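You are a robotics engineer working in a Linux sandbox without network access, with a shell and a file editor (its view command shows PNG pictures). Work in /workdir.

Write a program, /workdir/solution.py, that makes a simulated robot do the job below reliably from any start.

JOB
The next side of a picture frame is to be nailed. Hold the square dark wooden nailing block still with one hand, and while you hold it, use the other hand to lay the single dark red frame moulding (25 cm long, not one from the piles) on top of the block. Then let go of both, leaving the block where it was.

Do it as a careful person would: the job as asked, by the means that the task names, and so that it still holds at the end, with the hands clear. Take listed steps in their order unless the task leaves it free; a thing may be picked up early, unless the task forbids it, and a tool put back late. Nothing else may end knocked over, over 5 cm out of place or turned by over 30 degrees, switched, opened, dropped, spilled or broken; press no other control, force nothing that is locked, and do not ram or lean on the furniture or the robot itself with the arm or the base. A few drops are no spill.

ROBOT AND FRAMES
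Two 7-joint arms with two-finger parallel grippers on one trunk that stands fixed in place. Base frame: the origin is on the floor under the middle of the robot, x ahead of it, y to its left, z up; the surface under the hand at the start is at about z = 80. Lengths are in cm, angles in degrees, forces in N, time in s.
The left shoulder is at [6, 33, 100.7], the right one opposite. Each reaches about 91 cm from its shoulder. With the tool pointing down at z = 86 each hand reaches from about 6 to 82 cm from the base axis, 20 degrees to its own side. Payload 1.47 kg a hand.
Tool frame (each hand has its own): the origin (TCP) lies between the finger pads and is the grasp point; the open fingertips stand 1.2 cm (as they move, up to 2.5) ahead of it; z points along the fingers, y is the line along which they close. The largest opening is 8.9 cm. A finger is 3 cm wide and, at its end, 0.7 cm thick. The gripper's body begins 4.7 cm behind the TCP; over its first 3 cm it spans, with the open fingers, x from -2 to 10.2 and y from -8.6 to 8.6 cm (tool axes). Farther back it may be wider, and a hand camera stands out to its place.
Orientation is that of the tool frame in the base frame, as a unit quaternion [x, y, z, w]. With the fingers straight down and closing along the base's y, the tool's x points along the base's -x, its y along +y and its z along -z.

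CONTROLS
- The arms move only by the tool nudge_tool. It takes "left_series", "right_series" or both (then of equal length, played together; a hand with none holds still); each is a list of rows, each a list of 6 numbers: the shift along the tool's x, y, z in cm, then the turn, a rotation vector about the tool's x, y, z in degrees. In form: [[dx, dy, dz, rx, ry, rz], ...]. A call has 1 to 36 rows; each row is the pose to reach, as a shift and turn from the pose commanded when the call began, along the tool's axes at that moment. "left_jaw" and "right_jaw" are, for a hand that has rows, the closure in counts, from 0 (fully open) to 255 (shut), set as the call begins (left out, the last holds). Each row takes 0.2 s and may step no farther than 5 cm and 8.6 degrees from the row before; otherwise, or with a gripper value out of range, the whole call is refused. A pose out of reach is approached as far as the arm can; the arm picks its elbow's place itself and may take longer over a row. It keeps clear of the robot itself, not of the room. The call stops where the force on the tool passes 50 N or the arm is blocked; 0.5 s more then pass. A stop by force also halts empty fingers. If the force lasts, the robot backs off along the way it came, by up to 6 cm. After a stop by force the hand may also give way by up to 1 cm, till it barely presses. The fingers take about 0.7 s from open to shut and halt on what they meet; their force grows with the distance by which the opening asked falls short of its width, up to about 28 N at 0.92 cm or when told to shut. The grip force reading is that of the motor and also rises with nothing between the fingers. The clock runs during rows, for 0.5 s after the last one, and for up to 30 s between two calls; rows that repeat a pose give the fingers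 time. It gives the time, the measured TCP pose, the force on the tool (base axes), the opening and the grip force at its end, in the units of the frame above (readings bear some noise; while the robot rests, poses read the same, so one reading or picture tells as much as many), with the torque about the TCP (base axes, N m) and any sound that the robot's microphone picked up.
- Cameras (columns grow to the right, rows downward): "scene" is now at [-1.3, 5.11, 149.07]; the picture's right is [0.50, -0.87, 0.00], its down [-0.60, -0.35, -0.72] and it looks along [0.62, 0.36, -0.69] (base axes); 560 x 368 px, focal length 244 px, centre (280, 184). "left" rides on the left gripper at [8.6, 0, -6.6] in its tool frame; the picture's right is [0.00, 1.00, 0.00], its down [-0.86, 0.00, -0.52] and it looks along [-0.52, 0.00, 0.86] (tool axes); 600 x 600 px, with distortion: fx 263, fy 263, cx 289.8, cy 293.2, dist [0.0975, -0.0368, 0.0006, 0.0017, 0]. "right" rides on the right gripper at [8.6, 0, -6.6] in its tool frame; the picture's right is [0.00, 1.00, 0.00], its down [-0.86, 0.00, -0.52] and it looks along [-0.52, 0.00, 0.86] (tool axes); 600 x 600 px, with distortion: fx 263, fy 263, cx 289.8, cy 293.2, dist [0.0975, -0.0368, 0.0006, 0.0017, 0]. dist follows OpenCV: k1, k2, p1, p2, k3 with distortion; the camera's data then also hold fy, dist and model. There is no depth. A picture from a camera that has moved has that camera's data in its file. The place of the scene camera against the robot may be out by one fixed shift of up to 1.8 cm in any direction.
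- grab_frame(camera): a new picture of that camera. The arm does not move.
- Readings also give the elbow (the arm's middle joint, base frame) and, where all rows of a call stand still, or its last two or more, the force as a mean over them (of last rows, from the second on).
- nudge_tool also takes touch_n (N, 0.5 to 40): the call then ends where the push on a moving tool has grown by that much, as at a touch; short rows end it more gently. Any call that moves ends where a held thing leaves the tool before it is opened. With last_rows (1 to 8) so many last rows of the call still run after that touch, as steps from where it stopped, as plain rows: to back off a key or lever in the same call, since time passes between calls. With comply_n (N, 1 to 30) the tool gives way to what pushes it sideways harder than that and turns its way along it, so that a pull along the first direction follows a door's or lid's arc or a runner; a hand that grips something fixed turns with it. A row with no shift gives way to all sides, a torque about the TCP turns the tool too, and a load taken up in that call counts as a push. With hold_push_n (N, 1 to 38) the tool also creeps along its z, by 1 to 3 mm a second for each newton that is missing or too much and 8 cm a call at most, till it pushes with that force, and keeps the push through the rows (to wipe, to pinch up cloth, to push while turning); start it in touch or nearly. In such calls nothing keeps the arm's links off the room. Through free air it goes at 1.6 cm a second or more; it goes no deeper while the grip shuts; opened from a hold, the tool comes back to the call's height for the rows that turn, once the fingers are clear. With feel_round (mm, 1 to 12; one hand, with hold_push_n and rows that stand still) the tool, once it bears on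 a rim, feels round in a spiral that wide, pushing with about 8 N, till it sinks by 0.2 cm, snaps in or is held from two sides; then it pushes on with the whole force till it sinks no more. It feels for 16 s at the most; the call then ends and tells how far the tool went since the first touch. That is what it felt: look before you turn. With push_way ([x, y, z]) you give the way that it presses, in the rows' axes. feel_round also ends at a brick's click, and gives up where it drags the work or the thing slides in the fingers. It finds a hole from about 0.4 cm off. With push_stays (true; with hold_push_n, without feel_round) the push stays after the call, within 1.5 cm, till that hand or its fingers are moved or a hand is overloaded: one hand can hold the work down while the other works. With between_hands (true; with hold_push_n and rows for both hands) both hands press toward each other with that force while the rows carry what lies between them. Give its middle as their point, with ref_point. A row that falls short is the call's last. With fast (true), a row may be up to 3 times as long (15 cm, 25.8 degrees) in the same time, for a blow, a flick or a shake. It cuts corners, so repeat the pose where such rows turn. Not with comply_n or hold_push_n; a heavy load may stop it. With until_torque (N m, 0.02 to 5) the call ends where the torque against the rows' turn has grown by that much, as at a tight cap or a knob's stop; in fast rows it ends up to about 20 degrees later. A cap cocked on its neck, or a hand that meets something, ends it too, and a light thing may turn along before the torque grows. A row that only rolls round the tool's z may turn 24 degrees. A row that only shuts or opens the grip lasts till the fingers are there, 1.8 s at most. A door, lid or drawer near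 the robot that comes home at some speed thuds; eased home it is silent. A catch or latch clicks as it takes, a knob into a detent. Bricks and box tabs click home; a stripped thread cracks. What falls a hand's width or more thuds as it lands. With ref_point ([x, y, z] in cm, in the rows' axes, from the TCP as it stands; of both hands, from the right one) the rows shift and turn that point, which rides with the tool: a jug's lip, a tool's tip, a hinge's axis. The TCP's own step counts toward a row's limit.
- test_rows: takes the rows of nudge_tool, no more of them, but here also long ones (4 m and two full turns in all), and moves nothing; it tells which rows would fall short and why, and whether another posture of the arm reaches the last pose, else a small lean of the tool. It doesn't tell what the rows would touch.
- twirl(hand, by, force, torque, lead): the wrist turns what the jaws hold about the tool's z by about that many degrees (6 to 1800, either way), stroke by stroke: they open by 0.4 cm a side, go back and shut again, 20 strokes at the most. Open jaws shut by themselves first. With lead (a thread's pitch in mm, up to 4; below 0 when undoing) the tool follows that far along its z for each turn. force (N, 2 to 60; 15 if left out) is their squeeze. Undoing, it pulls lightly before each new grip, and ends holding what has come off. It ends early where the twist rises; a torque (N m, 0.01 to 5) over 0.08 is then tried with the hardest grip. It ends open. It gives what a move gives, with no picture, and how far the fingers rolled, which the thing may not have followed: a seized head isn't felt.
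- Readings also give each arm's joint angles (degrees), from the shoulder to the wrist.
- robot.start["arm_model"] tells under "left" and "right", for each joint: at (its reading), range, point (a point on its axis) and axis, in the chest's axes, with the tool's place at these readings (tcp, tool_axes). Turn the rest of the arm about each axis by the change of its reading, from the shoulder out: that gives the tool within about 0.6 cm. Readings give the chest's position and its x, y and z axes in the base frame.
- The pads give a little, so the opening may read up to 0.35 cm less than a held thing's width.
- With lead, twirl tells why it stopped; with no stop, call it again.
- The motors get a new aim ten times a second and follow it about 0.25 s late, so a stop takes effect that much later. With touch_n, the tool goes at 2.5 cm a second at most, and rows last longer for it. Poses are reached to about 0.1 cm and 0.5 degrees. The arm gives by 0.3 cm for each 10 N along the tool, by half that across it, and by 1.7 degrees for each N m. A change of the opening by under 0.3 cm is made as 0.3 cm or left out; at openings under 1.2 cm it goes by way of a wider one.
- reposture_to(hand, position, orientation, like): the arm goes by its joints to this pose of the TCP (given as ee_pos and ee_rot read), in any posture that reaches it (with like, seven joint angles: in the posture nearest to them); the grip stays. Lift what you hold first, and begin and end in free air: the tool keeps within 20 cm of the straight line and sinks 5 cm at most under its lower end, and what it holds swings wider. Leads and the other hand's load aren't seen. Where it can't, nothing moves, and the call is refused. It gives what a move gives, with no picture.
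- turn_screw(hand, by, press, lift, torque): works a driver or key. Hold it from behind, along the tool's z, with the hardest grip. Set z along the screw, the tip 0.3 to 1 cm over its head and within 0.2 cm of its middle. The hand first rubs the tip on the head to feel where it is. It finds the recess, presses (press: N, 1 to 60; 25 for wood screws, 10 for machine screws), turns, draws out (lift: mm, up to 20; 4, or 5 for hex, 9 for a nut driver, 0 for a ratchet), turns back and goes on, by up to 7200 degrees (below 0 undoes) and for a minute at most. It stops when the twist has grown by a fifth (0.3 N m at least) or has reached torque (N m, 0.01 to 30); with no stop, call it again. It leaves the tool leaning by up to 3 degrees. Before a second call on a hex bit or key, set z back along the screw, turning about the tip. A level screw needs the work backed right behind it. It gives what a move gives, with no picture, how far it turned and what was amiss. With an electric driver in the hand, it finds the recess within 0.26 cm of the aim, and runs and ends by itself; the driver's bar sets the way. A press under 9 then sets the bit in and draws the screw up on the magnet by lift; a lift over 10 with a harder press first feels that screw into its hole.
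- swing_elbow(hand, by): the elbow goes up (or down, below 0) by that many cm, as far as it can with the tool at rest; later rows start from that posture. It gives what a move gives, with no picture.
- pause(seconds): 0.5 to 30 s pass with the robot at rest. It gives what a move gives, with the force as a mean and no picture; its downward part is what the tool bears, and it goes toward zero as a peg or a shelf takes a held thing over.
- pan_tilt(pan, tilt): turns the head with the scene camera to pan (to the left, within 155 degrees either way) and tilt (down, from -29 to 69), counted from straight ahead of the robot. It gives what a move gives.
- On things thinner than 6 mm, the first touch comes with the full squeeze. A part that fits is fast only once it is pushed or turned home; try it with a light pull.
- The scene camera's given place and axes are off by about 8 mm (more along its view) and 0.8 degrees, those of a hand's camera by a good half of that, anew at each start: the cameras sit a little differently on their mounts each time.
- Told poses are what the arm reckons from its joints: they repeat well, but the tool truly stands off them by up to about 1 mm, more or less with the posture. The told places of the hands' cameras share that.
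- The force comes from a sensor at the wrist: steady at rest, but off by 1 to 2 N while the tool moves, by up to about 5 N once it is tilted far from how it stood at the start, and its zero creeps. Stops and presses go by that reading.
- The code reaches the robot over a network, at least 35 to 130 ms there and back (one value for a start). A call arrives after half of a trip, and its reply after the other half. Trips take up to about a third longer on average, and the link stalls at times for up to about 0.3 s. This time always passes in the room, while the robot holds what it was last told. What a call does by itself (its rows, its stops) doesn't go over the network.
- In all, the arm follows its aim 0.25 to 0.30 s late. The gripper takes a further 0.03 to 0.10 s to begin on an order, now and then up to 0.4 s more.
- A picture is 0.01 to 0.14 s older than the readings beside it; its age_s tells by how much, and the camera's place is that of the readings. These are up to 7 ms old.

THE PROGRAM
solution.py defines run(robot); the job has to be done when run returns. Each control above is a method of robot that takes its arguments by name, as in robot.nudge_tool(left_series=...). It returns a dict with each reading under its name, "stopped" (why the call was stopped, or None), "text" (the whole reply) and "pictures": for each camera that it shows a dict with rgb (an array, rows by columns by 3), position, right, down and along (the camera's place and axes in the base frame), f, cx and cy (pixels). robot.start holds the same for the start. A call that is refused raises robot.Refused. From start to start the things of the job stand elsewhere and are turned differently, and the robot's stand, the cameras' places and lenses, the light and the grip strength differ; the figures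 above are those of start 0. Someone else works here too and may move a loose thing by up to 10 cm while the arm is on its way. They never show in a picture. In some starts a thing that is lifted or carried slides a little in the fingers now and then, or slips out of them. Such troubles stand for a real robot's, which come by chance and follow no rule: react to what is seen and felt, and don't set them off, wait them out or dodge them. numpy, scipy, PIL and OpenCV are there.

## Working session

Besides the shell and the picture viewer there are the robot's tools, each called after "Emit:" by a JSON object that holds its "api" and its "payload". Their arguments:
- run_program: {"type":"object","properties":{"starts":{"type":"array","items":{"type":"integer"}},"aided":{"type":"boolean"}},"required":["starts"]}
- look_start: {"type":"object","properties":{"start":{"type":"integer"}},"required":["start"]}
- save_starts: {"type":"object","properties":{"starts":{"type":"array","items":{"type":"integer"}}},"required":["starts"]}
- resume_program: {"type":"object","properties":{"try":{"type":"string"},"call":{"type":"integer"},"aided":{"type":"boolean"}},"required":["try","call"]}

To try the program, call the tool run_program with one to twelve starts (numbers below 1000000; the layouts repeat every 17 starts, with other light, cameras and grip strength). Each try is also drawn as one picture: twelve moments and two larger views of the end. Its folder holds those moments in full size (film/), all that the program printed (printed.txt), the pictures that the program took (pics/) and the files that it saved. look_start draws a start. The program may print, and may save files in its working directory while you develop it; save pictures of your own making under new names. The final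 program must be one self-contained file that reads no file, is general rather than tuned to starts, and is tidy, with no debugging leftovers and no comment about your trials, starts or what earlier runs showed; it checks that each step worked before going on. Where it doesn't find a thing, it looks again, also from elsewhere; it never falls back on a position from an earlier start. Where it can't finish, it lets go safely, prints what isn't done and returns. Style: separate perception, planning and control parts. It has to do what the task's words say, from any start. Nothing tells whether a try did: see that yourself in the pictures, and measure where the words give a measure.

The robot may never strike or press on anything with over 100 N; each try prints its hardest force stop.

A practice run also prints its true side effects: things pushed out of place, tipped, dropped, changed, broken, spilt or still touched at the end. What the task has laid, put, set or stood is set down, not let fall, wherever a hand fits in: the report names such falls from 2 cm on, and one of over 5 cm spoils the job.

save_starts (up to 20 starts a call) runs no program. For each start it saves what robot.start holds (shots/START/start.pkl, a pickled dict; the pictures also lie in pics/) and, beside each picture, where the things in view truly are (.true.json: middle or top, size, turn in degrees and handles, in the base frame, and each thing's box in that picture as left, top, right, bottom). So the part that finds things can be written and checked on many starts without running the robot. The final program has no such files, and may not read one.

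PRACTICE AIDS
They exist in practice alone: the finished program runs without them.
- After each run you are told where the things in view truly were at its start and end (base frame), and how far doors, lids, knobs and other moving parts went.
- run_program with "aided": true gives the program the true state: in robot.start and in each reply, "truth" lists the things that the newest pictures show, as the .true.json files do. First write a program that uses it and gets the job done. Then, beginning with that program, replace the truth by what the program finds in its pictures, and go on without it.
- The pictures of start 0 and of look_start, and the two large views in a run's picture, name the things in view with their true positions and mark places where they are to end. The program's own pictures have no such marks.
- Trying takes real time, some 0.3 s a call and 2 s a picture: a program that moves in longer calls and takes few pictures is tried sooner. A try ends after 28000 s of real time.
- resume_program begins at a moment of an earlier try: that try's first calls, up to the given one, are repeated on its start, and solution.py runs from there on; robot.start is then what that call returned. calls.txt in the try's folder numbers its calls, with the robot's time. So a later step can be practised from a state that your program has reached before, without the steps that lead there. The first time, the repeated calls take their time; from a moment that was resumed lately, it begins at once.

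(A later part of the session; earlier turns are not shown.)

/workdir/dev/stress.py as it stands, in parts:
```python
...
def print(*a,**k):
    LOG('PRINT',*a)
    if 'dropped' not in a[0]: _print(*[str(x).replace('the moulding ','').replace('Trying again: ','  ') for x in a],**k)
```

View /workdir/runs/022_start341/film.png

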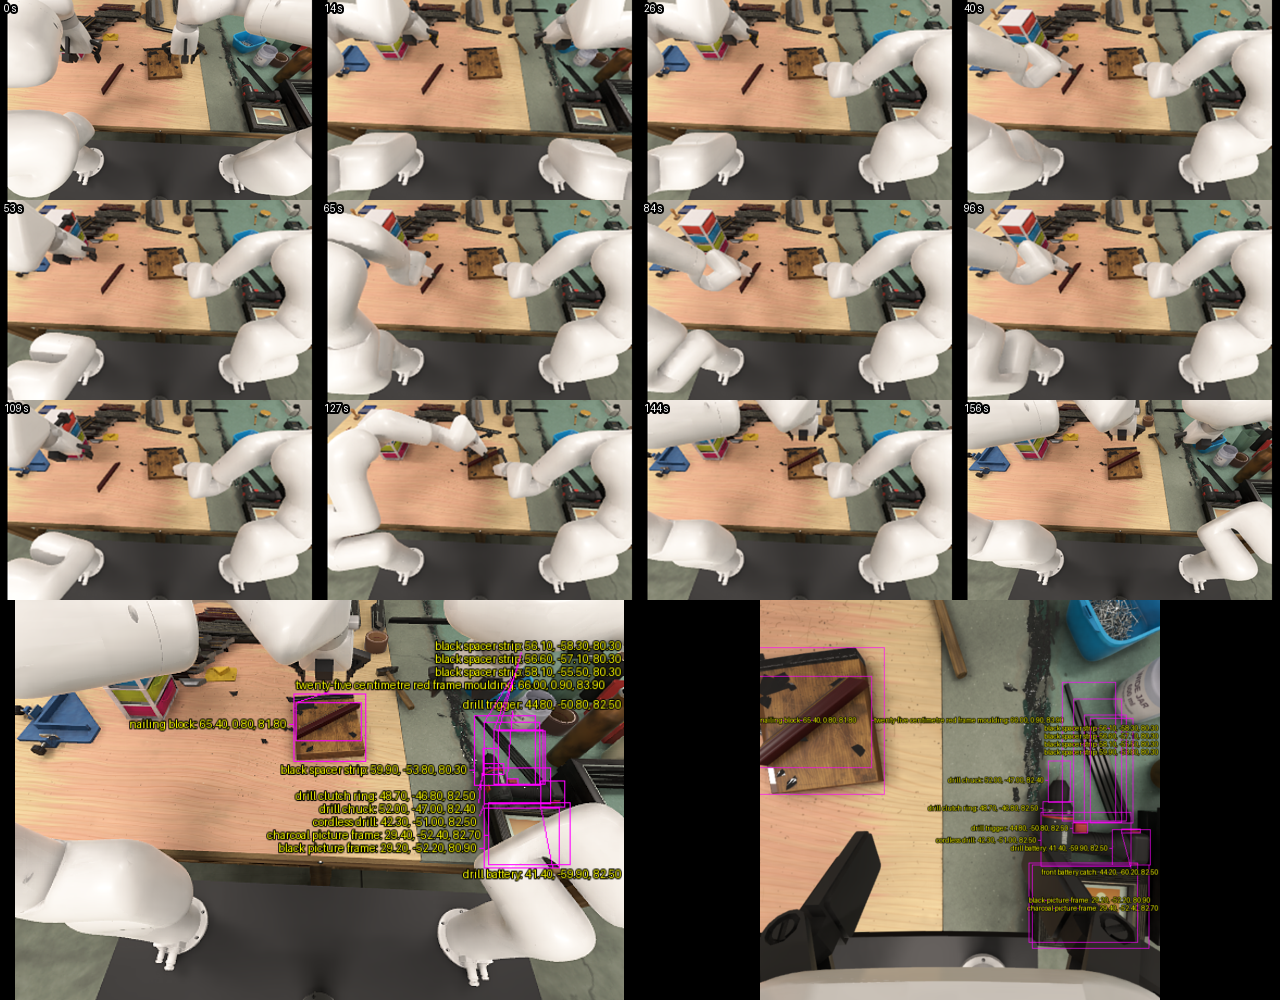

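```bash
cd /workdir; ls runs/022_start341; cut -c1-220 runs/022_start341/calls.txt | sed -n 20,127p; cat dev/slip.py | head -40
```

```text
calls.txt
film
film.png
pics
printed.txt
solution.py
20 22.7 s nudge_tool
21 24.1 s nudge_tool
22 26.5 s nudge_tool
23 29.1 s nudge_tool
24 29.2 s test_rows
25 30.7 s nudge_tool
26 30.8 s grab_frame
27 31.4 s test_rows
28 34.1 s nudge_tool
29 34.2 s grab_frame
30 35.1 s test_rows
31 35.1 s test_rows
32 35.2 s test_rows
33 37.6 s nudge_tool
34 37.6 s grab_frame
35 40.0 s nudge_tool
36 42.5 s nudge_tool
37 42.5 s grab_frame
38 44.6 s nudge_tool
39 46.0 s nudge_tool
40 47.2 s nudge_tool
41 49.0 s nudge_tool
42 49.9 s nudge_tool
43 50.0 s test_rows
44 52.8 s nudge_tool
45 52.8 s grab_frame
46 53.9 s test_rows
47 53.9 s test_rows
48 54.0 s test_rows
49 56.4 s nudge_tool
50 56.4 s grab_frame
51 58.5 s nudge_tool
52 60.9 s nudge_tool
53 60.9 s grab_frame
54 63.2 s nudge_tool
55 64.6 s nudge_tool
56 66.3 s nudge_tool
57 67.8 s nudge_tool
58 69.0 s nudge_tool
59 69.0 s test_rows
60 71.8 s nudge_tool
61 71.8 s grab_frame
62 73.0 s test_rows
63 73.0 s test_rows
64 73.1 s test_rows
65 75.5 s nudge_tool
66 75.5 s grab_frame
67 77.5 s nudge_tool
68 80.0 s nudge_tool
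69 80.1 s grab_frame
70 82.5 s nudge_tool
71 83.8 s nudge_tool
72 85.3 s nudge_tool
73 87.1 s nudge_tool
74 88.1 s nudge_tool
75 88.2 s test_rows
76 90.3 s nudge_tool
77 90.3 s grab_frame
78 91.5 s test_rows
79 91.5 s test_rows
80 91.6 s test_rows
81 94.0 s nudge_tool
82 94.0 s grab_frame
83 95.9 s nudge_tool
84 98.3 s nudge_tool
85 98.3 s grab_frame
86 100.6 s nudge_tool
87 102.0 s nudge_tool
88 103.4 s nudge_tool
89 105.1 s nudge_tool
90 106.1 s nudge_tool
91 106.2 s test_rows
92 109.0 s nudge_tool
93 109.0 s grab_frame
94 110.2 s test_rows
95 110.2 s test_rows
96 110.3 s test_rows
97 112.6 s nudge_tool
98 112.7 s grab_frame
99 114.6 s nudge_tool
100 117.0 s nudge_tool
101 117.0 s grab_frame
102 119.4 s nudge_tool
103 120.7 s nudge_tool
104 122.1 s nudge_tool
105 127.1 s nudge_tool
106 128.9 s nudge_tool
107 130.5 s nudge_tool
108 133.3 s nudge_tool
109 133.4 s test_rows
110 136.0 s nudge_tool
111 136.1 s test_rows
112 138.2 s nudge_tool
113 142.1 s reposture_to
114 142.2 s test_rows
115 144.3 s nudge_tool
116 144.4 s grab_frame
117 145.1 s test_rows
118 147.3 s nudge_tool
119 148.9 s nudge_tool
120 149.0 s test_rows
121 152.6 s nudge_tool
122 152.7 s test_rows
123 154.8 s nudge_tool
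124 154.9 s grab_frame
125 155.4 s test_rows
126 156.2 s nudge_tool
127 156.2 s grab_frame

GENTLE=True
MN='twenty-five centimetre red frame moulding'
def mld():
    t=_T[MN]; return Thing(np.array(t['centre'][:2]),t['yaw'],t['foot_top_z'][0])
def run(robot):
    job=Job(robot); L=job.arms[0]; job.park(job.arms[1]); job.park(L); L.picture()
    out=[]
    for k in range(24):
      try:
        for j in range(3):
            m=mld(); g=L.shape.poses_on(m.xy,80.25,wrap(m.yaw,180),30,3.0)
            L.move(raised(g,10),opening=FULL_OPENING); L.move(raised(g,3.5),opening=6.5); L.lower(g,4); L.picture()
            if mld().is_near(m,1,5): break
            L.move(raised(g,10))
        w=3.0 if abs(_T[MN]['tilt']-90)>30 else 1.8
        L.set_opening(w-0.5 if GENTLE else 0); w0=L.opening; f=L.read('grasp_force')
        goal=np.array([62,34 if k%2 else 22,g[2]+5.5,-20 if k%2 else 20,30])
        st=L.follow([raised(g,5.5)],1.5,4) or L.follow([goal],2,6)
        if st: 
            w1=L.opening; L.set_opening(5); L.move(raised(L.pose,8)); L.picture(); out.append(f"SLIP{_T[MN]['tilt']}({w0},{f},{w1})")
        else:
            L.move(raised(goal,-3)); L.lower(raised(goal,-6.4),5); L.set_opening(5); L.move(raised(L.pose,8)); L.picture(); out.append(f"ok{_T[MN]['tilt']}")
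      except Trouble as e: out.append(str(e)); break
    print(*out)
```

```bash
cd /workdir; ls runs | cut -d_ -f1 | uniq -c | tr '\n' ';'; echo; for f in $(grep -l "SLIP\|^ok\| ok" runs/*/printed.txt); do echo "== $f $(grep -h '^GENTLE' $(dirname $f)/solution.py)"; cut -c1-700 $f | tail -2; done
```

```text
      1 002;      1 003;      1 004;      2 005;     12 006;      3 007;      1 008;      2 009;      2 010;      2 011;      1 012;      2 013;      3 014;      9 015;      8 016;      6 017;      4 018;      3 019;      4 020;      4 021;      9 022;
== runs/009_start0/printed.txt GENTLE=False
ok0 ok0 SLIP0(3.01,28.0,0.0) ok0 SLIP0(3.01,28.1,0.0) SLIP90(3.01,27.9,0.0) ok90 ok90 ok90 ok90 SLIP90(1.79,27.9,0.0) SLIP90(1.79,28.0,0.0) ok90 SLIP90(1.79,28.2,0.0)
== runs/009_start118/printed.txt GENTLE=False
ok0 ok0 SLIP0(3.0,27.5,0.0) ok0 SLIP90(3.0,28.1,0.0) ok90 ok90 SLIP90(1.8,27.8,0.0) ok90 ok90 ok90 SLIP90(1.8,27.8,0.0) ok90 SLIP90(1.8,27.7,0.0)
== runs/010_start0/printed.txt GENTLE=True
SLIP0(3.01,16.4,2.48) ok0 ok0 ok0 ok0 SLIP0(3.01,16.1,2.56) SLIP90(3.01,16.3,2.56) ok90 SLIP180(1.79,16.4,1.25) ok180 ok180 ok180 ok180 SLIP180(3.01,16.3,2.48) ok180 ok180 SLIP180(3.01,16.5,2.53) ok180 ok180 SLIP180(3.01,16.0,2.56) SLIP180(3.01,16.7,2.43) SLIP180(3.01,16.2,2.53) ok180 ok180
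== runs/010_start118/printed.txt GENTLE=True
SLIP0(3.0,16.3,2.48) SLIP0(3.0,16.8,2.52) ok0 ok0 SLIP0(3.0,16.9,2.48) SLIP0(3.0,16.4,2.48) SLIP0(3.0,16.3,2.48) ok0 ok0 SLIP0(3.0,16.3,2.56) ok0 ok0 SLIP0(3.0,16.3,2.48) SLIP0(3.0,16.5,2.48) SLIP0(3.0,16.7,2.48) SLIP90(3.0,16.5,2.56) ok90 SLIP90(1.8,16.9,1.32) SLIP90(1.8,16.2,1.12) ok90 SLIP90(1.8,16.9,1.32) ok90 SLIP90(1.8,16.6,1.12) ok90
```

```bash
cd /workdir; for f in runs/*/printed.txt; do n=$(grep -c "slipped out" $f); echo -n "$(dirname $f | cut -d/ -f2):$n "; done; echo
```

```text
002_start0:0 003_start0:0 004_start0:0 005_start0:0 005_start15:0 006_start1:0 006_start10:0 006_start11:0 006_start12:0 006_start2:0 006_start3:0 006_start4:0 006_start5:0 006_start6:0 006_start7:0 006_start8:0 006_start9:0 007_start115:2 007_start116:0 007_start118:2 008_start115:0 009_start0:0 009_start118:0 010_start0:0 010_start118:0 011_start115:0 011_start118:0 012_start115:0 013_start1:0 013_start3:4 014_start10:3 014_start2:5 014_start7:5 015_start204:0 015_start205:0 015_start206:0 015_start207:0 015_start208:0 015_start209:0 015_start210:0 015_start211:0 015_start212:1 016_start213:0 016_start214:0 016_start215:0 016_start216:0 016_start217:0 016_start218:0 016_start219:0 016_start220:0 017_start221:0 017_start224:0 017_start226:0 017_start235:0 017_start237:2 017_start254:2 018_start238:0 018_start243:1 018_start271:1 018_start288:0 019_start14:4 019_start16:4 019_start22:4 020_start13:0 020_start14:3 020_start16:6 020_start17:0 021_start16:3 021_start25:3 021_start28:7 021_start33:0 022_start340:3 022_start341:4 022_start342:1 022_start343:0 022_start344:0 022_start345:0 022_start346:1 022_start347:0 022_start348:1 
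```

Emit:
{"api": "run_program", "payload": {"starts": [349,350,351,352,353,354,355,356], "aided": false}}

```text
start 349: the program ran to its end; ended at 91 s after 67 calls; force stops 0; side effects: none; picture: runs/023_start349/film.png
truly, at the start (base frame, cm): nailing block middle [81.2, -1.9, 81.8], turned -89.0 degrees; twenty-five centimetre red frame moulding middle [75.4, 27.3, 80.9], turned 58.0 degrees; nailing block top [80.4, -1.9, 83.0], turned -90.0 degrees; drill speed switch middle [47.3, -43.7, 82.6], slid to 0.0 (shut 0.0, open 1.0)
truly, at the end (base frame, cm): nailing block middle [81.2, -1.9, 81.8], turned -89.0 degrees; twenty-five centimetre red frame moulding middle [80.1, -1.9, 83.9], turned -49.0 degrees; nailing block top [80.4, -1.9, 83.0], turned -90.0 degrees; drill speed switch middle [47.3, -43.7, 82.6], slid to 0.0 (shut 0.0, open 1.0); drill clutch ring middle [53.7, -46.8, 82.5], turned to -0.0 degrees (shut 0.0, open 288.0); drill chuck middle [57.0, -47.0, 82.4], turned to -0.0 degrees (shut 0.0, open 360.0); cordless drill middle [47.3, -51.0, 82.5], turned -3.0 degrees; drill trigger middle [49.8, -50.8, 82.5], slid to -0.0 (shut 0.0, open 0.8); charcoal picture frame middle [34.4, -52.4, 82.7], turned -92.0 degrees; black picture frame middle [34.2, -52.2, 80.9], turned -90.0 degrees; drill battery middle [46.4, -59.9, 82.5], turned -3.0 degrees; rear battery catch middle [43.5, -59.9, 82.6], turned to -0.0 degrees (shut 0.0, open 10.0); front battery catch middle [49.2, -60.2, 82.5], turned to -0.0 degrees (shut 0.0, open 10.0); black spacer strip middle [64.9, -53.8, 80.3], turned -161.0 degrees; black spacer strip middle [63.1, -55.5, 80.3], turned -161.0 degrees; black spacer strip middle [61.6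, -57.1, 80.3], turned -161.0 degrees
truly, parts that move: drill speed switch slides from 0 (shut) to 10 (open) mm: 0 at the start, 0 to 0 on the way, 0 at the end; drill clutch ring turns from 0 (shut) to 288 (open) degrees: -0 at the start, -0 to -0 on the way, -0 at the end; drill chuck turns from 0 (shut) to 360 (open) degrees: -0 at the start, -0 to -0 on the way, -0 at the end; drill trigger slides from 0 (shut) to 8 (open) mm: -0 at the start, -0 to -0 on the way, -0 at the end; rear battery catch turns from 0 (shut) to 10 (open) degrees: -0 at the start, -0 to -0 on the way, -0 at the end; front battery catch turns from 0 (shut) to 10 (open) degrees: -0 at the start, -0 to -0 on the way, -0 at the end; red mini drawer slides from 0 (shut) to 88 (open) mm: 0 at the start, 0 to 0 on the way, 0 at the end; blue mini drawer slides from 0 (shut) to 88 (open) mm: -0 at the start, -0 to -0 on the way, -0 at the end
The block is at (81.0, -2.1, 80.0) at -180 degrees, the moulding at (75.5, 27.5, 80.0) at -122 degrees.
The right hand holds the block.
Done: the moulding lies on the block at (80.1, -1.7, 83.0) at 131 degrees.

start 350: the program ran to its end; ended at 85 s after 69 calls; force stops 0; side effects: none; picture: runs/023_start350/film.png
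truly, at the start (base frame, cm): nailing block middle [67.9, 4.5, 81.8], turned -169.0 degrees; twenty-five centimetre red frame moulding middle [69.4, 26.8, 80.9], turned 24.0 degrees; nailing block top [67.8, 5.3, 83.0], turned -170.0 degrees
truly, at the end (base frame, cm): nailing block middle [67.9, 4.5, 81.8], turned -169.0 degrees; twenty-five centimetre red frame moulding middle [67.4, 6.8, 83.9], turned -40.0 degrees; nailing block top [67.8, 5.3, 83.0], turned -170.0 degrees; drill speed switch middle [42.3, -48.7, 82.6], slid to 0.0 (shut 0.0, open 1.0); drill clutch ring middle [48.7, -51.8, 82.5], turned to -0.0 degrees (shut 0.0, open 288.0); drill chuck middle [52.0, -52.0, 82.4], turned to -0.0 degrees (shut 0.0, open 360.0); cordless drill middle [42.3, -56.0, 82.5], turned -3.0 degrees; drill trigger middle [44.8, -55.7, 82.5], slid to -0.0 (shut 0.0, open 0.8)
truly, parts that move: drill speed switch slides from 0 (shut) to 10 (open) mm: 0 at the start, 0 to 0 on the way, 0 at the end; drill clutch ring turns from 0 (shut) to 288 (open) degrees: -0 at the start, -0 to -0 on the way, -0 at the end; drill chuck turns from 0 (shut) to 360 (open) degrees: -0 at the start, -0 to -0 on the way, -0 at the end; drill trigger slides from 0 (shut) to 8 (open) mm: -0 at the start, -0 to -0 on the way, -0 at the end; red mini drawer slides from 0 (shut) to 88 (open) mm: 0 at the start, 0 to 0 on the way, 0 at the end; blue mini drawer slides from 0 (shut) to 88 (open) mm: -0 at the start, -0 to -0 on the way, -0 at the end; green mini drawer slides from 0 (shut) to 88 (open) mm: -0 at the start, -0 to -0 on the way, -0 at the end; pink mini drawer slides from 0 (shut) to 88 (open) mm: -0 at the start, -0 to -0 on the way, -0 at the end
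The block is at (67.8, 4.7, 80.0) at 100 degrees, the moulding at (69.5, 26.8, 80.0) at -156 degrees.
The right hand holds the block.
Trying again: the fingers met something on their way down.
Done: the moulding lies on the block at (65.3, 8.6, 83.0) at -40 degrees.

start 351: the program ran to its end; ended at 110 s after 91 calls; force stops 0; side effects: none; picture: runs/023_start351/film.png
truly, at the start (base frame, cm): nailing block middle [73.9, 1.7, 81.8], turned -94.0 degrees; twenty-five centimetre red frame moulding middle [72.9, 23.3, 80.9], turned 159.0 degrees; nailing block top [73.1, 1.8, 83.0], turned -95.0 degrees; drill speed switch middle [42.3, -43.7, 82.6], slid to 0.0 (shut 0.0, open 1.0); drill clutch ring middle [48.7, -46.8, 82.5], turned to -0.0 degrees (shut 0.0, open 288.0)
truly, at the end (base frame, cm): nailing block middle [73.9, 1.7, 81.8], turned -94.0 degrees; twenty-five centimetre red frame moulding middle [74.3, 1.6, 83.9], turned 116.0 degrees; nailing block top [73.1, 1.8, 83.0], turned -95.0 degrees; drill speed switch middle [42.3, -43.7, 82.6], slid to 0.0 (shut 0.0, open 1.0); drill clutch ring middle [48.7, -46.8, 82.5], turned to -0.0 degrees (shut 0.0, open 288.0); drill chuck middle [52.0, -47.0, 82.4], turned to -0.0 degrees (shut 0.0, open 360.0); cordless drill middle [42.3, -51.0, 82.5], turned -3.0 degrees; drill trigger middle [44.8, -50.8, 82.5], slid to -0.0 (shut 0.0, open 0.8); charcoal picture frame middle [29.4, -52.4, 82.7], turned -92.0 degrees; black spacer strip middle [59.9, -53.8, 80.3], turned -161.0 degrees; black spacer strip middle [58.1, -55.5, 80.3], turned -161.0 degrees; black picture frame middle [29.2, -52.2, 80.9], turned -90.0 degrees; black spacer strip middle [56.6, -57.1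, 80.3], turned -161.0 degrees; front battery catch middle [44.2, -60.2, 82.5], turned to -0.0 degrees (shut 0.0, open 10.0); drill battery middle [41.4, -59.9, 82.5], turned -3.0 degrees; rear battery catch middle [38.5, -59.9, 82.6], turned to -0.0 degrees (shut 0.0, open 10.0)
truly, parts that move: drill speed switch slides from 0 (shut) to 10 (open) mm: 0 at the start, 0 to 0 on the way, 0 at the end; drill clutch ring turns from 0 (shut) to 288 (open) degrees: -0 at the start, -0 to -0 on the way, -0 at the end; drill chuck turns from 0 (shut) to 360 (open) degrees: -0 at the start, -0 to -0 on the way, -0 at the end; drill trigger slides from 0 (shut) to 8 (open) mm: -0 at the start, -0 to -0 on the way, -0 at the end; front battery catch turns from 0 (shut) to 10 (open) degrees: -0 at the start, -0 to -0 on the way, -0 at the end; rear battery catch turns from 0 (shut) to 10 (open) degrees: -0 at the start, -0 to -0 on the way, -0 at the end; red mini drawer slides from 0 (shut) to 88 (open) mm: 0 at the start, 0 to 0 on the way, 0 at the end; blue mini drawer slides from 0 (shut) to 88 (open) mm: -0 at the start, -0 to -0 on the way, -0 at the end
The block is at (73.7, 1.6, 80.0) at 176 degrees, the moulding at (73.4, 23.1, 80.0) at -21 degrees.
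The right hand holds the block.
Trying again: the moulding slipped out of the fingers.
Trying again: the moulding slipped out of the fingers.
Done: the moulding lies on the block at (74.4, 1.4, 83.0) at -64 degrees.

start 352: the program ran to its end; ended at 76 s after 55 calls; force stops 0; side effects: none; picture: runs/023_start352/film.png
truly, at the start (base frame, cm): nailing block middle [70.8, 4.4, 81.8], turned 107.0 degrees; twenty-five centimetre red frame moulding middle [62.3, 42.7, 80.9], turned 61.0 degrees; nailing block top [71.6, 4.6, 83.0], turned 106.0 degrees; drill speed switch middle [42.3, -38.7, 82.6], slid to 0.0 (shut 0.0, open 1.0); drill clutch ring middle [48.7, -41.8, 82.5], turned to -0.0 degrees (shut 0.0, open 288.0); drill chuck middle [52.0, -42.0, 82.4], turned to -0.0 degrees (shut 0.0, open 360.0)
truly, at the end (base frame, cm): nailing block middle [70.8, 4.4, 81.8], turned 107.0 degrees; twenty-five centimetre red frame moulding middle [72.2, 6.7, 83.9], turned -22.0 degrees; nailing block top [71.6, 4.6, 83.0], turned 106.0 degrees; drill speed switch middle [42.3, -38.7, 82.6], slid to 0.0 (shut 0.0, open 1.0); drill chuck middle [52.0, -42.0, 82.4], turned to -0.0 degrees (shut 0.0, open 360.0); drill clutch ring middle [48.7, -41.8, 82.5], turned to -0.0 degrees (shut 0.0, open 288.0); cordless drill middle [42.3, -46.0, 82.5], turned -3.0 degrees; drill trigger middle [44.8, -45.8, 82.5], slid to -0.0 (shut 0.0, open 0.8); black spacer strip middle [59.9, -48.8, 80.3], turned -161.0 degrees; black spacer strip middle [58.1, -50.5, 80.3], turned -161.0 degrees; black spacer strip middle [56.6, -52.1, 80.3], turned -161.0 degrees; black spacer strip middle [56.1, -53.3, 80.3], turned -161.0 degrees; front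 battery catch middle [44.2, -55.2, 82.5], turned to -0.0 degrees (shut 0.0, open 10.0); drill battery middle [41.4, -54.9, 82.5], turned -3.0 degrees; charcoal picture frame middle [29.4, -47.4, 82.7], turned -92.0 degrees; black picture frame middle [29.2, -47.2, 80.9], turned -90.0 degrees
truly, parts that move: drill speed switch slides from 0 (shut) to 10 (open) mm: 0 at the start, 0 to 0 on the way, 0 at the end; drill clutch ring turns from 0 (shut) to 288 (open) degrees: -0 at the start, -0 to -0 on the way, -0 at the end; drill chuck turns from 0 (shut) to 360 (open) degrees: -0 at the start, -0 to -0 on the way, -0 at the end; drill trigger slides from 0 (shut) to 8 (open) mm: -0 at the start, -0 to -0 on the way, -0 at the end; front battery catch turns from 0 (shut) to 10 (open) degrees: -0 at the start, -0 to -0 on the way, -0 at the end; red mini drawer slides from 0 (shut) to 88 (open) mm: 0 at the start, 0 to 0 on the way, 0 at the end; blue mini drawer slides from 0 (shut) to 88 (open) mm: -0 at the start, -0 to -0 on the way, -0 at the end; green mini drawer slides from 0 (shut) to 88 (open) mm: -0 at the start, -0 to -0 on the way, -0 at the end
The block is at (70.7, 4.3, 80.0) at 18 degrees, the moulding at (62.1, 42.9, 80.0) at -119 degrees.
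The right hand holds the block.
Done: the moulding lies on the block at (72.3, 6.9, 83.0) at 158 degrees.

start 353: the program ran to its end; ended at 99 s after 73 calls; force stops 0; side effects: none; picture: runs/023_start353/film.png
truly, at the start (base frame, cm): nailing block middle [66.8, -2.2, 81.8], turned 97.0 degrees; twenty-five centimetre red frame moulding middle [64.6, 24.7, 80.9], turned 124.0 degrees; nailing block top [67.6, -2.1, 83.0], turned 96.0 degrees; drill speed switch middle [42.3, -43.7, 82.6], slid to 0.0 (shut 0.0, open 1.0)
truly, at the end (base frame, cm): nailing block middle [66.8, -2.2, 81.8], turned 97.0 degrees; twenty-five centimetre red frame moulding middle [70.0, -0.8, 83.9], turned 146.0 degrees; nailing block top [67.6, -2.1, 83.0], turned 96.0 degrees; drill speed switch middle [42.3, -43.7, 82.6], slid to 0.0 (shut 0.0, open 1.0); drill clutch ring middle [48.7, -46.8, 82.5], turned to -0.0 degrees (shut 0.0, open 288.0); drill chuck middle [52.0, -47.0, 82.4], turned to -0.0 degrees (shut 0.0, open 360.0); cordless drill middle [42.3, -51.0, 82.5], turned -3.0 degrees; drill trigger middle [44.8, -50.7, 82.5], slid to -0.0 (shut 0.0, open 0.8); black spacer strip middle [59.9, -53.8, 80.3], turned -161.0 degrees; charcoal picture frame middle [29.4, -52.4, 82.7], turned -92.0 degrees; black spacer strip middle [58.2, -55.5, 80.3], turned -161.0 degrees; black picture frame middle [29.2, -52.2, 80.9], turned -90.0 degrees; black spacer strip middle [56.6, -57.0, 80.3], turned -161.0 degrees; front battery catch middle [44.2, -60.2, 82.5], turned to -0.0 degrees (shut 0.0, open 10.0); drill battery middle [41.4, -59.9, 82.5], turned -3.0 degrees; black spacer strip middle [56.1, -58.3, 80.3], turned -161.0 degrees
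truly, parts that move: drill speed switch slides from 0 (shut) to 10 (open) mm: 0 at the start, 0 to 0 on the way, 0 at the end; drill clutch ring turns from 0 (shut) to 288 (open) degrees: -0 at the start, -0 to -0 on the way, -0 at the end; drill chuck turns from 0 (shut) to 360 (open) degrees: -0 at the start, -0 to -0 on the way, -0 at the end; drill trigger slides from 0 (shut) to 8 (open) mm: -0 at the start, -0 to -0 on the way, -0 at the end; rear battery catch turns from 0 (shut) to 10 (open) degrees: -0 at the start, -0 to -0 on the way, -0 at the end; front battery catch turns from 0 (shut) to 10 (open) degrees: -0 at the start, -0 to -0 on the way, -0 at the end; red mini drawer slides from 0 (shut) to 88 (open) mm: 0 at the start, 0 to 0 on the way, 0 at the end; blue mini drawer slides from 0 (shut) to 88 (open) mm: -0 at the start, -0 to -0 on the way, -0 at the end
The block is at (67.1, -2.2, 80.0) at 6 degrees, the moulding at (64.3, 24.9, 80.0) at -56 degrees.
The right hand holds the block.
Trying again: the moulding is not between the fingers.
Done: the moulding lies on the block at (69.8, -0.7, 83.0) at -33 degrees.

start 354: the program ran to its end; ended at 74 s after 55 calls; force stops 0; side effects: none; picture: runs/023_start354/film.png
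truly, at the start (base frame, cm): nailing block middle [57.2, 13.4, 81.8], turned -56.0 degrees; twenty-five centimetre red frame moulding middle [58.5, 41.7, 80.9], turned 142.0 degrees; nailing block top [56.5, 13.0, 83.0], turned -57.0 degrees; red mini drawer middle [74.8, 65.6, 99.6], slid to 0.0 (shut 0.0, open 8.8); blue mini drawer middle [74.8, 65.6, 93.8], slid to -0.0 (shut 0.0, open 8.8); mini drawer tower middle [74.8, 66.2, 91.9], turned -90.0 degrees; green mini drawer middle [74.8, 65.6, 88.0], slid to -0.0 (shut 0.0, open 8.8); pink mini drawer middle [74.8, 65.6, 82.2], slid to -0.0 (shut 0.0, open 8.8)
truly, at the end (base frame, cm): nailing block middle [57.2, 13.4, 81.8], turned -56.0 degrees; twenty-five centimetre red frame moulding middle [57.8, 13.8, 83.9], turned 153.0 degrees; nailing block top [56.5, 13.0, 83.0], turned -57.0 degrees; drill speed switch middle [42.3, -38.7, 82.6], slid to 0.0 (shut 0.0, open 1.0); drill chuck middle [52.0, -42.0, 82.4], turned to -0.0 degrees (shut 0.0, open 360.0); drill clutch ring middle [48.7, -41.8, 82.5], turned to -0.0 degrees (shut 0.0, open 288.0); cordless drill middle [42.3, -46.0, 82.5], turned -3.0 degrees; drill trigger middle [44.8, -45.8, 82.5], slid to -0.0 (shut 0.0, open 0.8); black spacer strip middle [59.9, -48.8, 80.3], turned -161.0 degrees; black spacer strip middle [58.1, -50.5, 80.3], turned -161.0 degrees; black spacer strip middle [56.6, -52.1, 80.3], turned -161.0 degrees; black spacer strip middle [56.1, -53.3, 80.3], turned -161.0 degrees; front battery catch middle [44.2, -55.2, 82.5], turned to -0.0 degrees (shut 0.0, open 10.0); drill battery middle [41.4, -54.9, 82.5], turned -3.0 degrees; charcoal picture frame middle [29.4, -47.4, 82.7], turned -92.0 degrees; rear battery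 catch middle [38.5, -54.9, 82.6], turned to -0.0 degrees (shut 0.0, open 10.0)
truly, parts that move: red mini drawer slides from 0 (shut) to 88 (open) mm: 0 at the start, 0 to 0 on the way, 0 at the end; blue mini drawer slides from 0 (shut) to 88 (open) mm: -0 at the start, -0 to -0 on the way, -0 at the end; green mini drawer slides from 0 (shut) to 88 (open) mm: -0 at the start, -0 to -0 on the way, -0 at the end; pink mini drawer slides from 0 (shut) to 88 (open) mm: -0 at the start, -0 to -0 on the way, -0 at the end; drill speed switch slides from 0 (shut) to 10 (open) mm: 0 at the start, 0 to 0 on the way, 0 at the end; drill clutch ring turns from 0 (shut) to 288 (open) degrees: -0 at the start, -0 to -0 on the way, -0 at the end; drill chuck turns from 0 (shut) to 360 (open) degrees: -0 at the start, -0 to -0 on the way, -0 at the end; drill trigger slides from 0 (shut) to 8 (open) mm: -0 at the start, -0 to -0 on the way, -0 at the end
The block is at (57.3, 13.4, 80.0) at -146 degrees, the moulding at (58.7, 41.8, 80.0) at -37 degrees.
The right hand holds the block.
Done: the moulding lies on the block at (58.0, 13.8, 83.0) at -26 degrees.

start 355: the program ran to its end; ended at 83 s after 53 calls; force stops 0; side effects: none; picture: runs/023_start355/film.png
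truly, at the start (base frame, cm): nailing block middle [85.9, 1.5, 81.8], turned 93.0 degrees; twenty-five centimetre red frame moulding middle [66.5, 33.3, 80.9], turned 51.0 degrees; nailing block top [86.7, 1.5, 83.0], turned 92.0 degrees
truly, at the end (base frame, cm): nailing block middle [85.9, 1.5, 81.8], turned 93.0 degrees; twenty-five centimetre red frame moulding middle [86.4, 3.2, 83.9], turned -36.0 degrees; nailing block top [86.7, 1.5, 83.0], turned 92.0 degrees; drill speed switch middle [47.3, -43.7, 82.6], slid to 0.0 (shut 0.0, open 1.0); drill clutch ring middle [53.7, -46.8, 82.5], turned to -0.0 degrees (shut 0.0, open 288.0); drill chuck middle [57.0, -47.0, 82.4], turned to -0.0 degrees (shut 0.0, open 360.0); cordless drill middle [47.3, -51.0, 82.5], turned -3.0 degrees; drill trigger middle [49.8, -50.8, 82.5], slid to -0.0 (shut 0.0, open 0.8); charcoal picture frame middle [34.4, -52.4, 82.7], turned -92.0 degrees; black picture frame middle [34.2, -52.2, 80.9], turned -90.0 degrees; drill battery middle [46.4, -59.9, 82.5], turned -3.0 degrees; rear battery catch middle [43.5, -59.9, 82.6], turned to -0.0 degrees (shut 0.0, open 10.0); front battery catch middle [49.2, -60.2, 82.5], turned to -0.0 degrees (shut 0.0, open 10.0); black spacer strip middle [64.9, -53.8, 80.3], turned -161.0 degrees; black spacer strip middle [63.1, -55.5, 80.3], turned -161.0 degrees; black spacer strip middle [61.6, -57.1, 80.3], turned -161.0 degrees
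truly, parts that move: drill speed switch slides from 0 (shut) to 10 (open) mm: 0 at the start, 0 to 0 on the way, 0 at the end; drill clutch ring turns from 0 (shut) to 288 (open) degrees: -0 at the start, -0 to -0 on the way, -0 at the end; drill chuck turns from 0 (shut) to 360 (open) degrees: -0 at the start, -0 to -0 on the way, -0 at the end; drill trigger slides from 0 (shut) to 8 (open) mm: -0 at the start, -0 to -0 on the way, -0 at the end; rear battery catch turns from 0 (shut) to 10 (open) degrees: -0 at the start, -0 to -0 on the way, -0 at the end; front battery catch turns from 0 (shut) to 10 (open) degrees: -0 at the start, -0 to -0 on the way, -0 at the end; red mini drawer slides from 0 (shut) to 88 (open) mm: 0 at the start, 0 to 0 on the way, 0 at the end; blue mini drawer slides from 0 (shut) to 88 (open) mm: -0 at the start, -0 to -0 on the way, -0 at the end
The block is at (85.8, 1.6, 80.0) at 3 degrees, the moulding at (66.7, 33.7, 80.0) at -130 degrees.
The right hand holds the block.
Done: the moulding lies on the block at (86.4, 3.2, 83.0) at 144 degrees.

start 356: the program ran to its end; ended at 93 s after 73 calls; force stops 0; side effects: none; picture: runs/023_start356/film.png
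truly, at the start (base frame, cm): nailing block middle [52.5, -8.3, 81.8], turned 73.0 degrees; twenty-five centimetre red frame moulding middle [62.9, 34.1, 80.9], turned 177.0 degrees; nailing block top [53.3, -8.6, 83.0], turned 72.0 degrees; drill speed switch middle [42.3, -48.7, 82.6], slid to 0.0 (shut 0.0, open 1.0); drill clutch ring middle [48.7, -51.8, 82.5], turned to -0.0 degrees (shut 0.0, open 288.0); drill chuck middle [52.0, -52.0, 82.4], turned to -0.0 degrees (shut 0.0, open 360.0); cordless drill middle [42.3, -56.0, 82.5], turned -3.0 degrees
truly, at the end (base frame, cm): nailing block middle [52.5, -8.3, 81.8], turned 73.0 degrees; twenty-five centimetre red frame moulding middle [54.6, -8.9, 83.9], turned 33.0 degrees; nailing block top [53.3, -8.6, 83.0], turned 72.0 degrees; drill speed switch middle [42.3, -48.7, 82.6], slid to 0.0 (shut 0.0, open 1.0); drill clutch ring middle [48.7, -51.8, 82.5], turned to -0.0 degrees (shut 0.0, open 288.0); drill chuck middle [52.0, -52.0, 82.4], turned to -0.0 degrees (shut 0.0, open 360.0); cordless drill middle [42.3, -56.0, 82.5], turned -3.0 degrees; drill trigger middle [44.8, -55.8, 82.5], slid to -0.0 (shut 0.0, open 0.8)
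truly, parts that move: drill speed switch slides from 0 (shut) to 10 (open) mm: 0 at the start, 0 to 0 on the way, 0 at the end; drill clutch ring turns from 0 (shut) to 288 (open) degrees: -0 at the start, -0 to -0 on the way, -0 at the end; drill chuck turns from 0 (shut) to 360 (open) degrees: -0 at the start, -0 to -0 on the way, -0 at the end; drill trigger slides from 0 (shut) to 8 (open) mm: -0 at the start, -0 to -0 on the way, -0 at the end; red mini drawer slides from 0 (shut) to 88 (open) mm: 0 at the start, 0 to 0 on the way, 0 at the end; blue mini drawer slides from 0 (shut) to 88 (open) mm: -0 at the start, -0 to -0 on the way, -0 at the end; green mini drawer slides from 0 (shut) to 88 (open) mm: -0 at the start, -0 to -0 on the way, -0 at the end; pink mini drawer slides from 0 (shut) to 88 (open) mm: -0 at the start, -0 to -0 on the way, -0 at the end
The block is at (52.6, -8.2, 80.0) at -16 degrees, the moulding at (62.7, 34.2, 80.0) at -2 degrees.
The right hand holds the block.
Trying again: the moulding is not between the fingers.
Done: the moulding lies on the block at (55.1, -8.2, 83.0) at -146 degrees.
```

View /workdir/runs/022_start340/film.png

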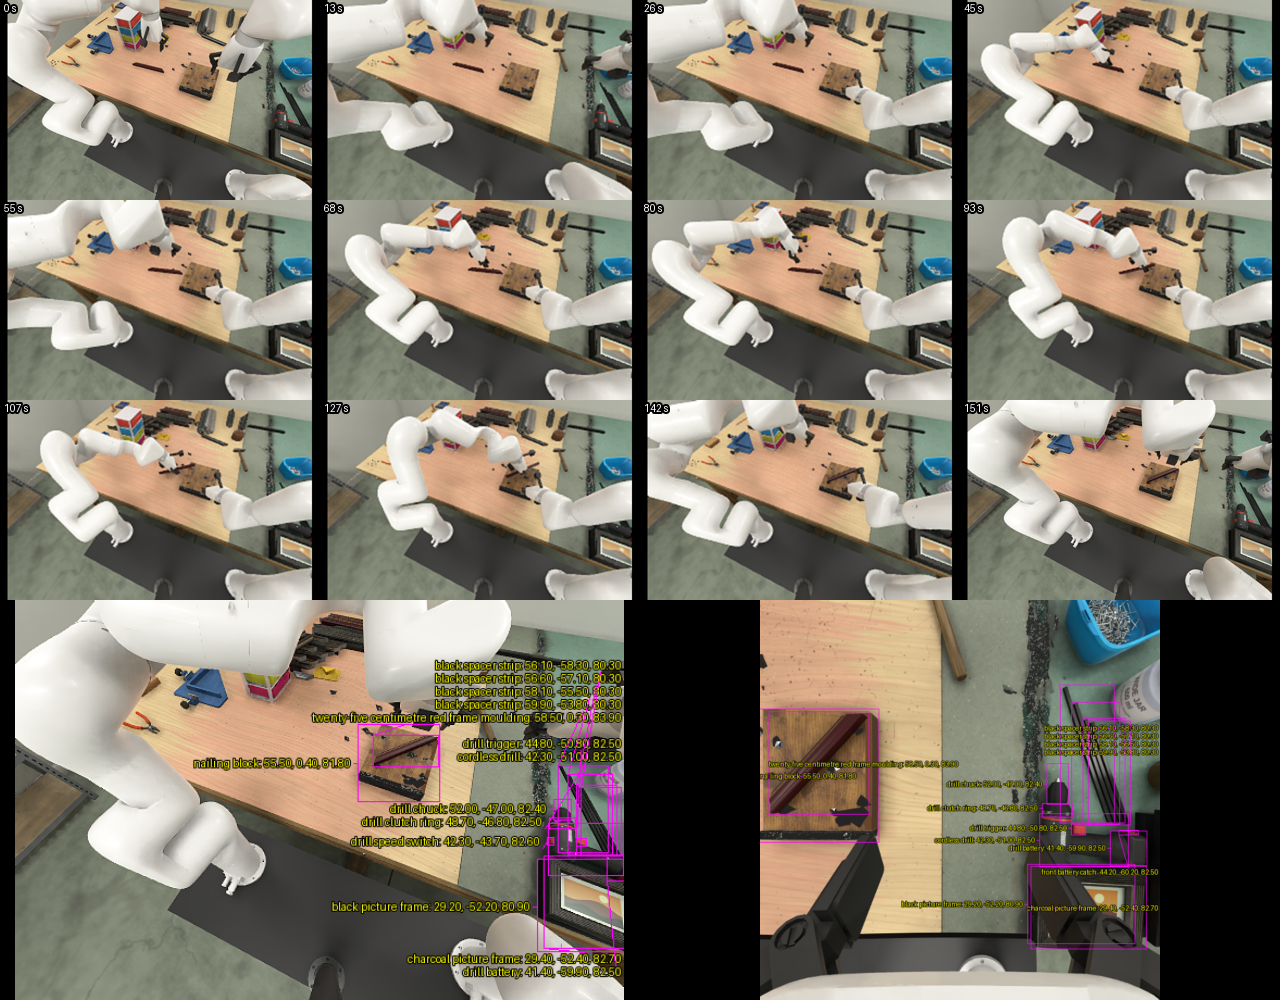

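```bash
cd /workdir; ls runs/023_start350/pics runs/023_start350/film | tr '\n' ' '; python3 - <<'E'
from PIL import Image, ImageDraw
import glob
ds=sorted(glob.glob('runs/022_start*')+glob.glob('runs/023_start*'))
W=Image.new('RGB',(6*260,3*260))
for k,d in enumerate(ds):
    f=sorted(glob.glob(d+'/pics/*.png'))[-1]
    im=Image.open(f).convert('RGB').crop((90,40,510,460)).resize((260,260))
    ImageDraw.Draw(im).text((4,4),d[-3:],fill=(0,0,255))
    W.paste(im,((k%6)*260,(k//6)*260))
W.save('dev/ends.png')
fs=sorted(glob.glob('runs/023_start350/pics/*left*.png'))
print(fs)
W=Image.new('RGB',(5*300,2*300))
for k,f in enumerate(fs[:10]):
    im=Image.open(f).convert('RGB').resize((300,300)); ImageDraw.Draw(im).text((4,4),f.split('/')[-1],fill=(0,0,255))
    W.paste(im,((k%5)*300,(k//5)*300))
W.save('dev/s350.png')
E
```

```text
runs/023_start350/film: 00_0s.png 01_6s.png 02_19s.png 03_24s.png 04_29s.png 05_35s.png 06_48s.png 07_56s.png 08_64s.png 09_71s.png 10_83s.png 11_85s.png  runs/023_start350/pics: 000_left.json 000_left.png 000_right.json 000_right.png 000_scene.json 000_scene.png 009_right.json 009_right.png 012_left.json 012_left.png 013_right.json 013_right.png 014_left.json 014_left.png 017_right.json 017_right.png 031_left.json 031_left.png 034_left.json 034_left.png 040_left.json 040_left.png 047_left.json 047_left.png 053_left.json 053_left.png 057_left.json 057_left.png 069_left.json 069_left.png 079_left.json 079_left.png 082_left.json 082_left.png ['runs/023_start350/pics/000_left.png', 'runs/023_start350/pics/012_left.png', 'runs/023_start350/pics/014_left.png', 'runs/023_start350/pics/031_left.png', 'runs/023_start350/pics/034_left.png', 'runs/023_start350/pics/040_left.png', 'runs/023_start350/pics/047_left.png', 'runs/023_start350/pics/053_left.png',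 'runs/023_start350/pics/057_left.png', 'runs/023_start350/pics/069_left.png', 'runs/023_start350/pics/079_left.png', 'runs/023_start350/pics/082_left.png']
```

View /workdir/dev/ends.png

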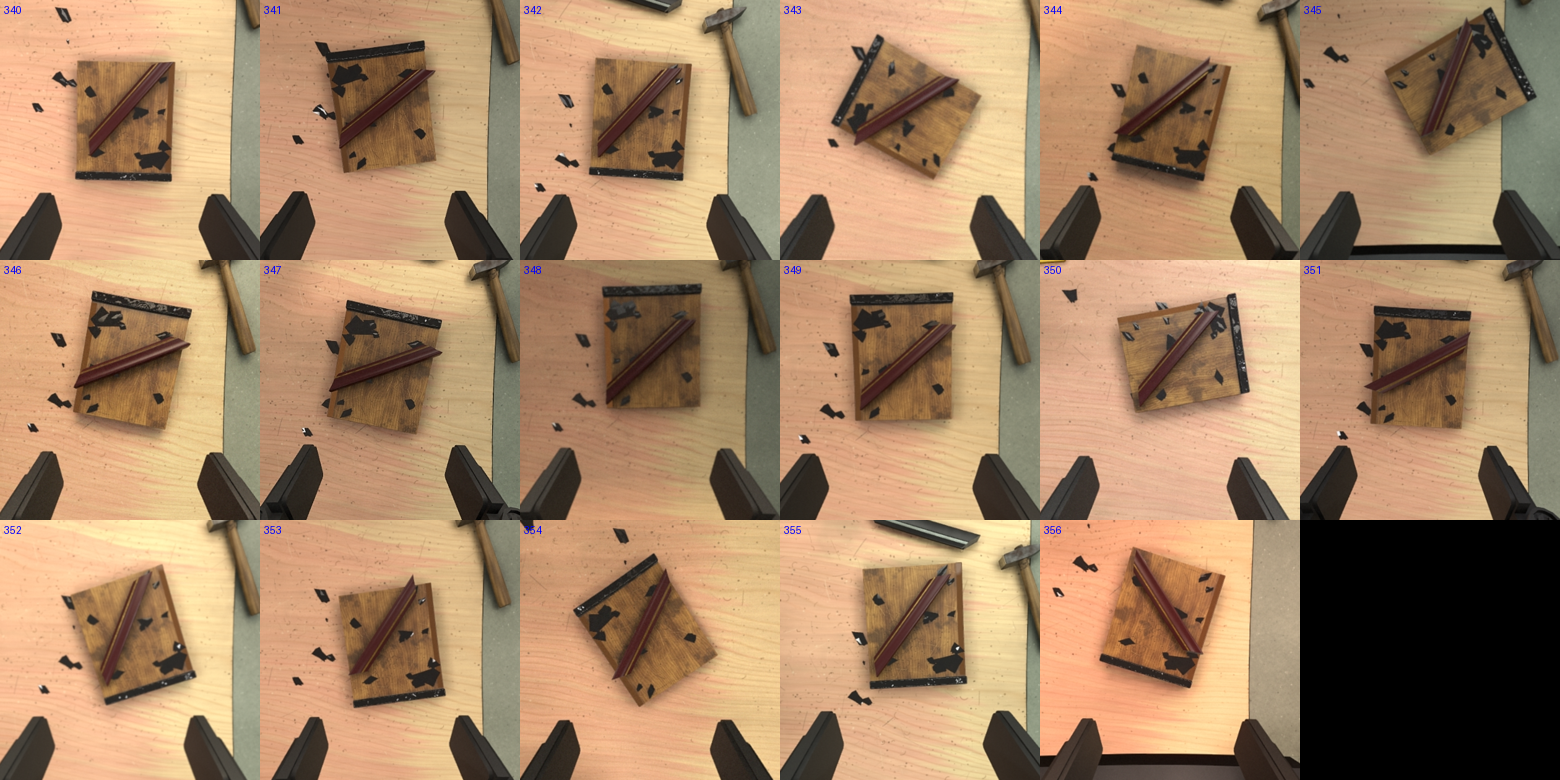

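View /workdir/dev/s350.png

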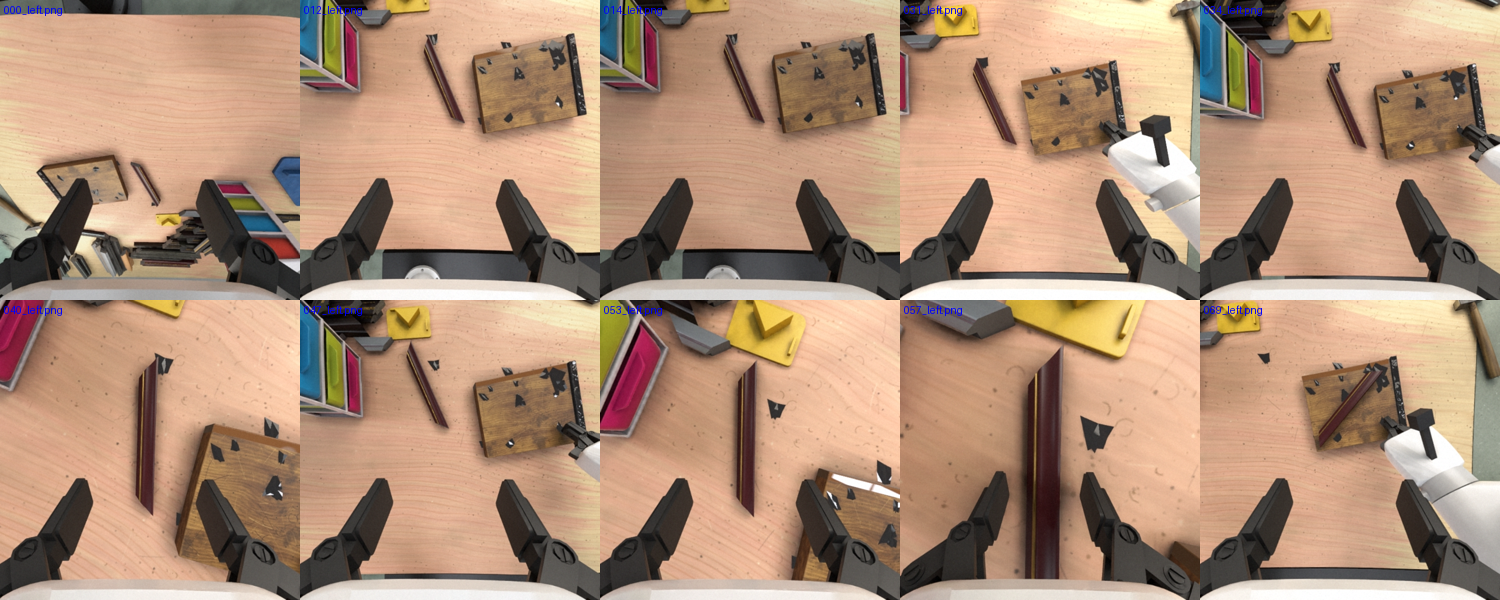

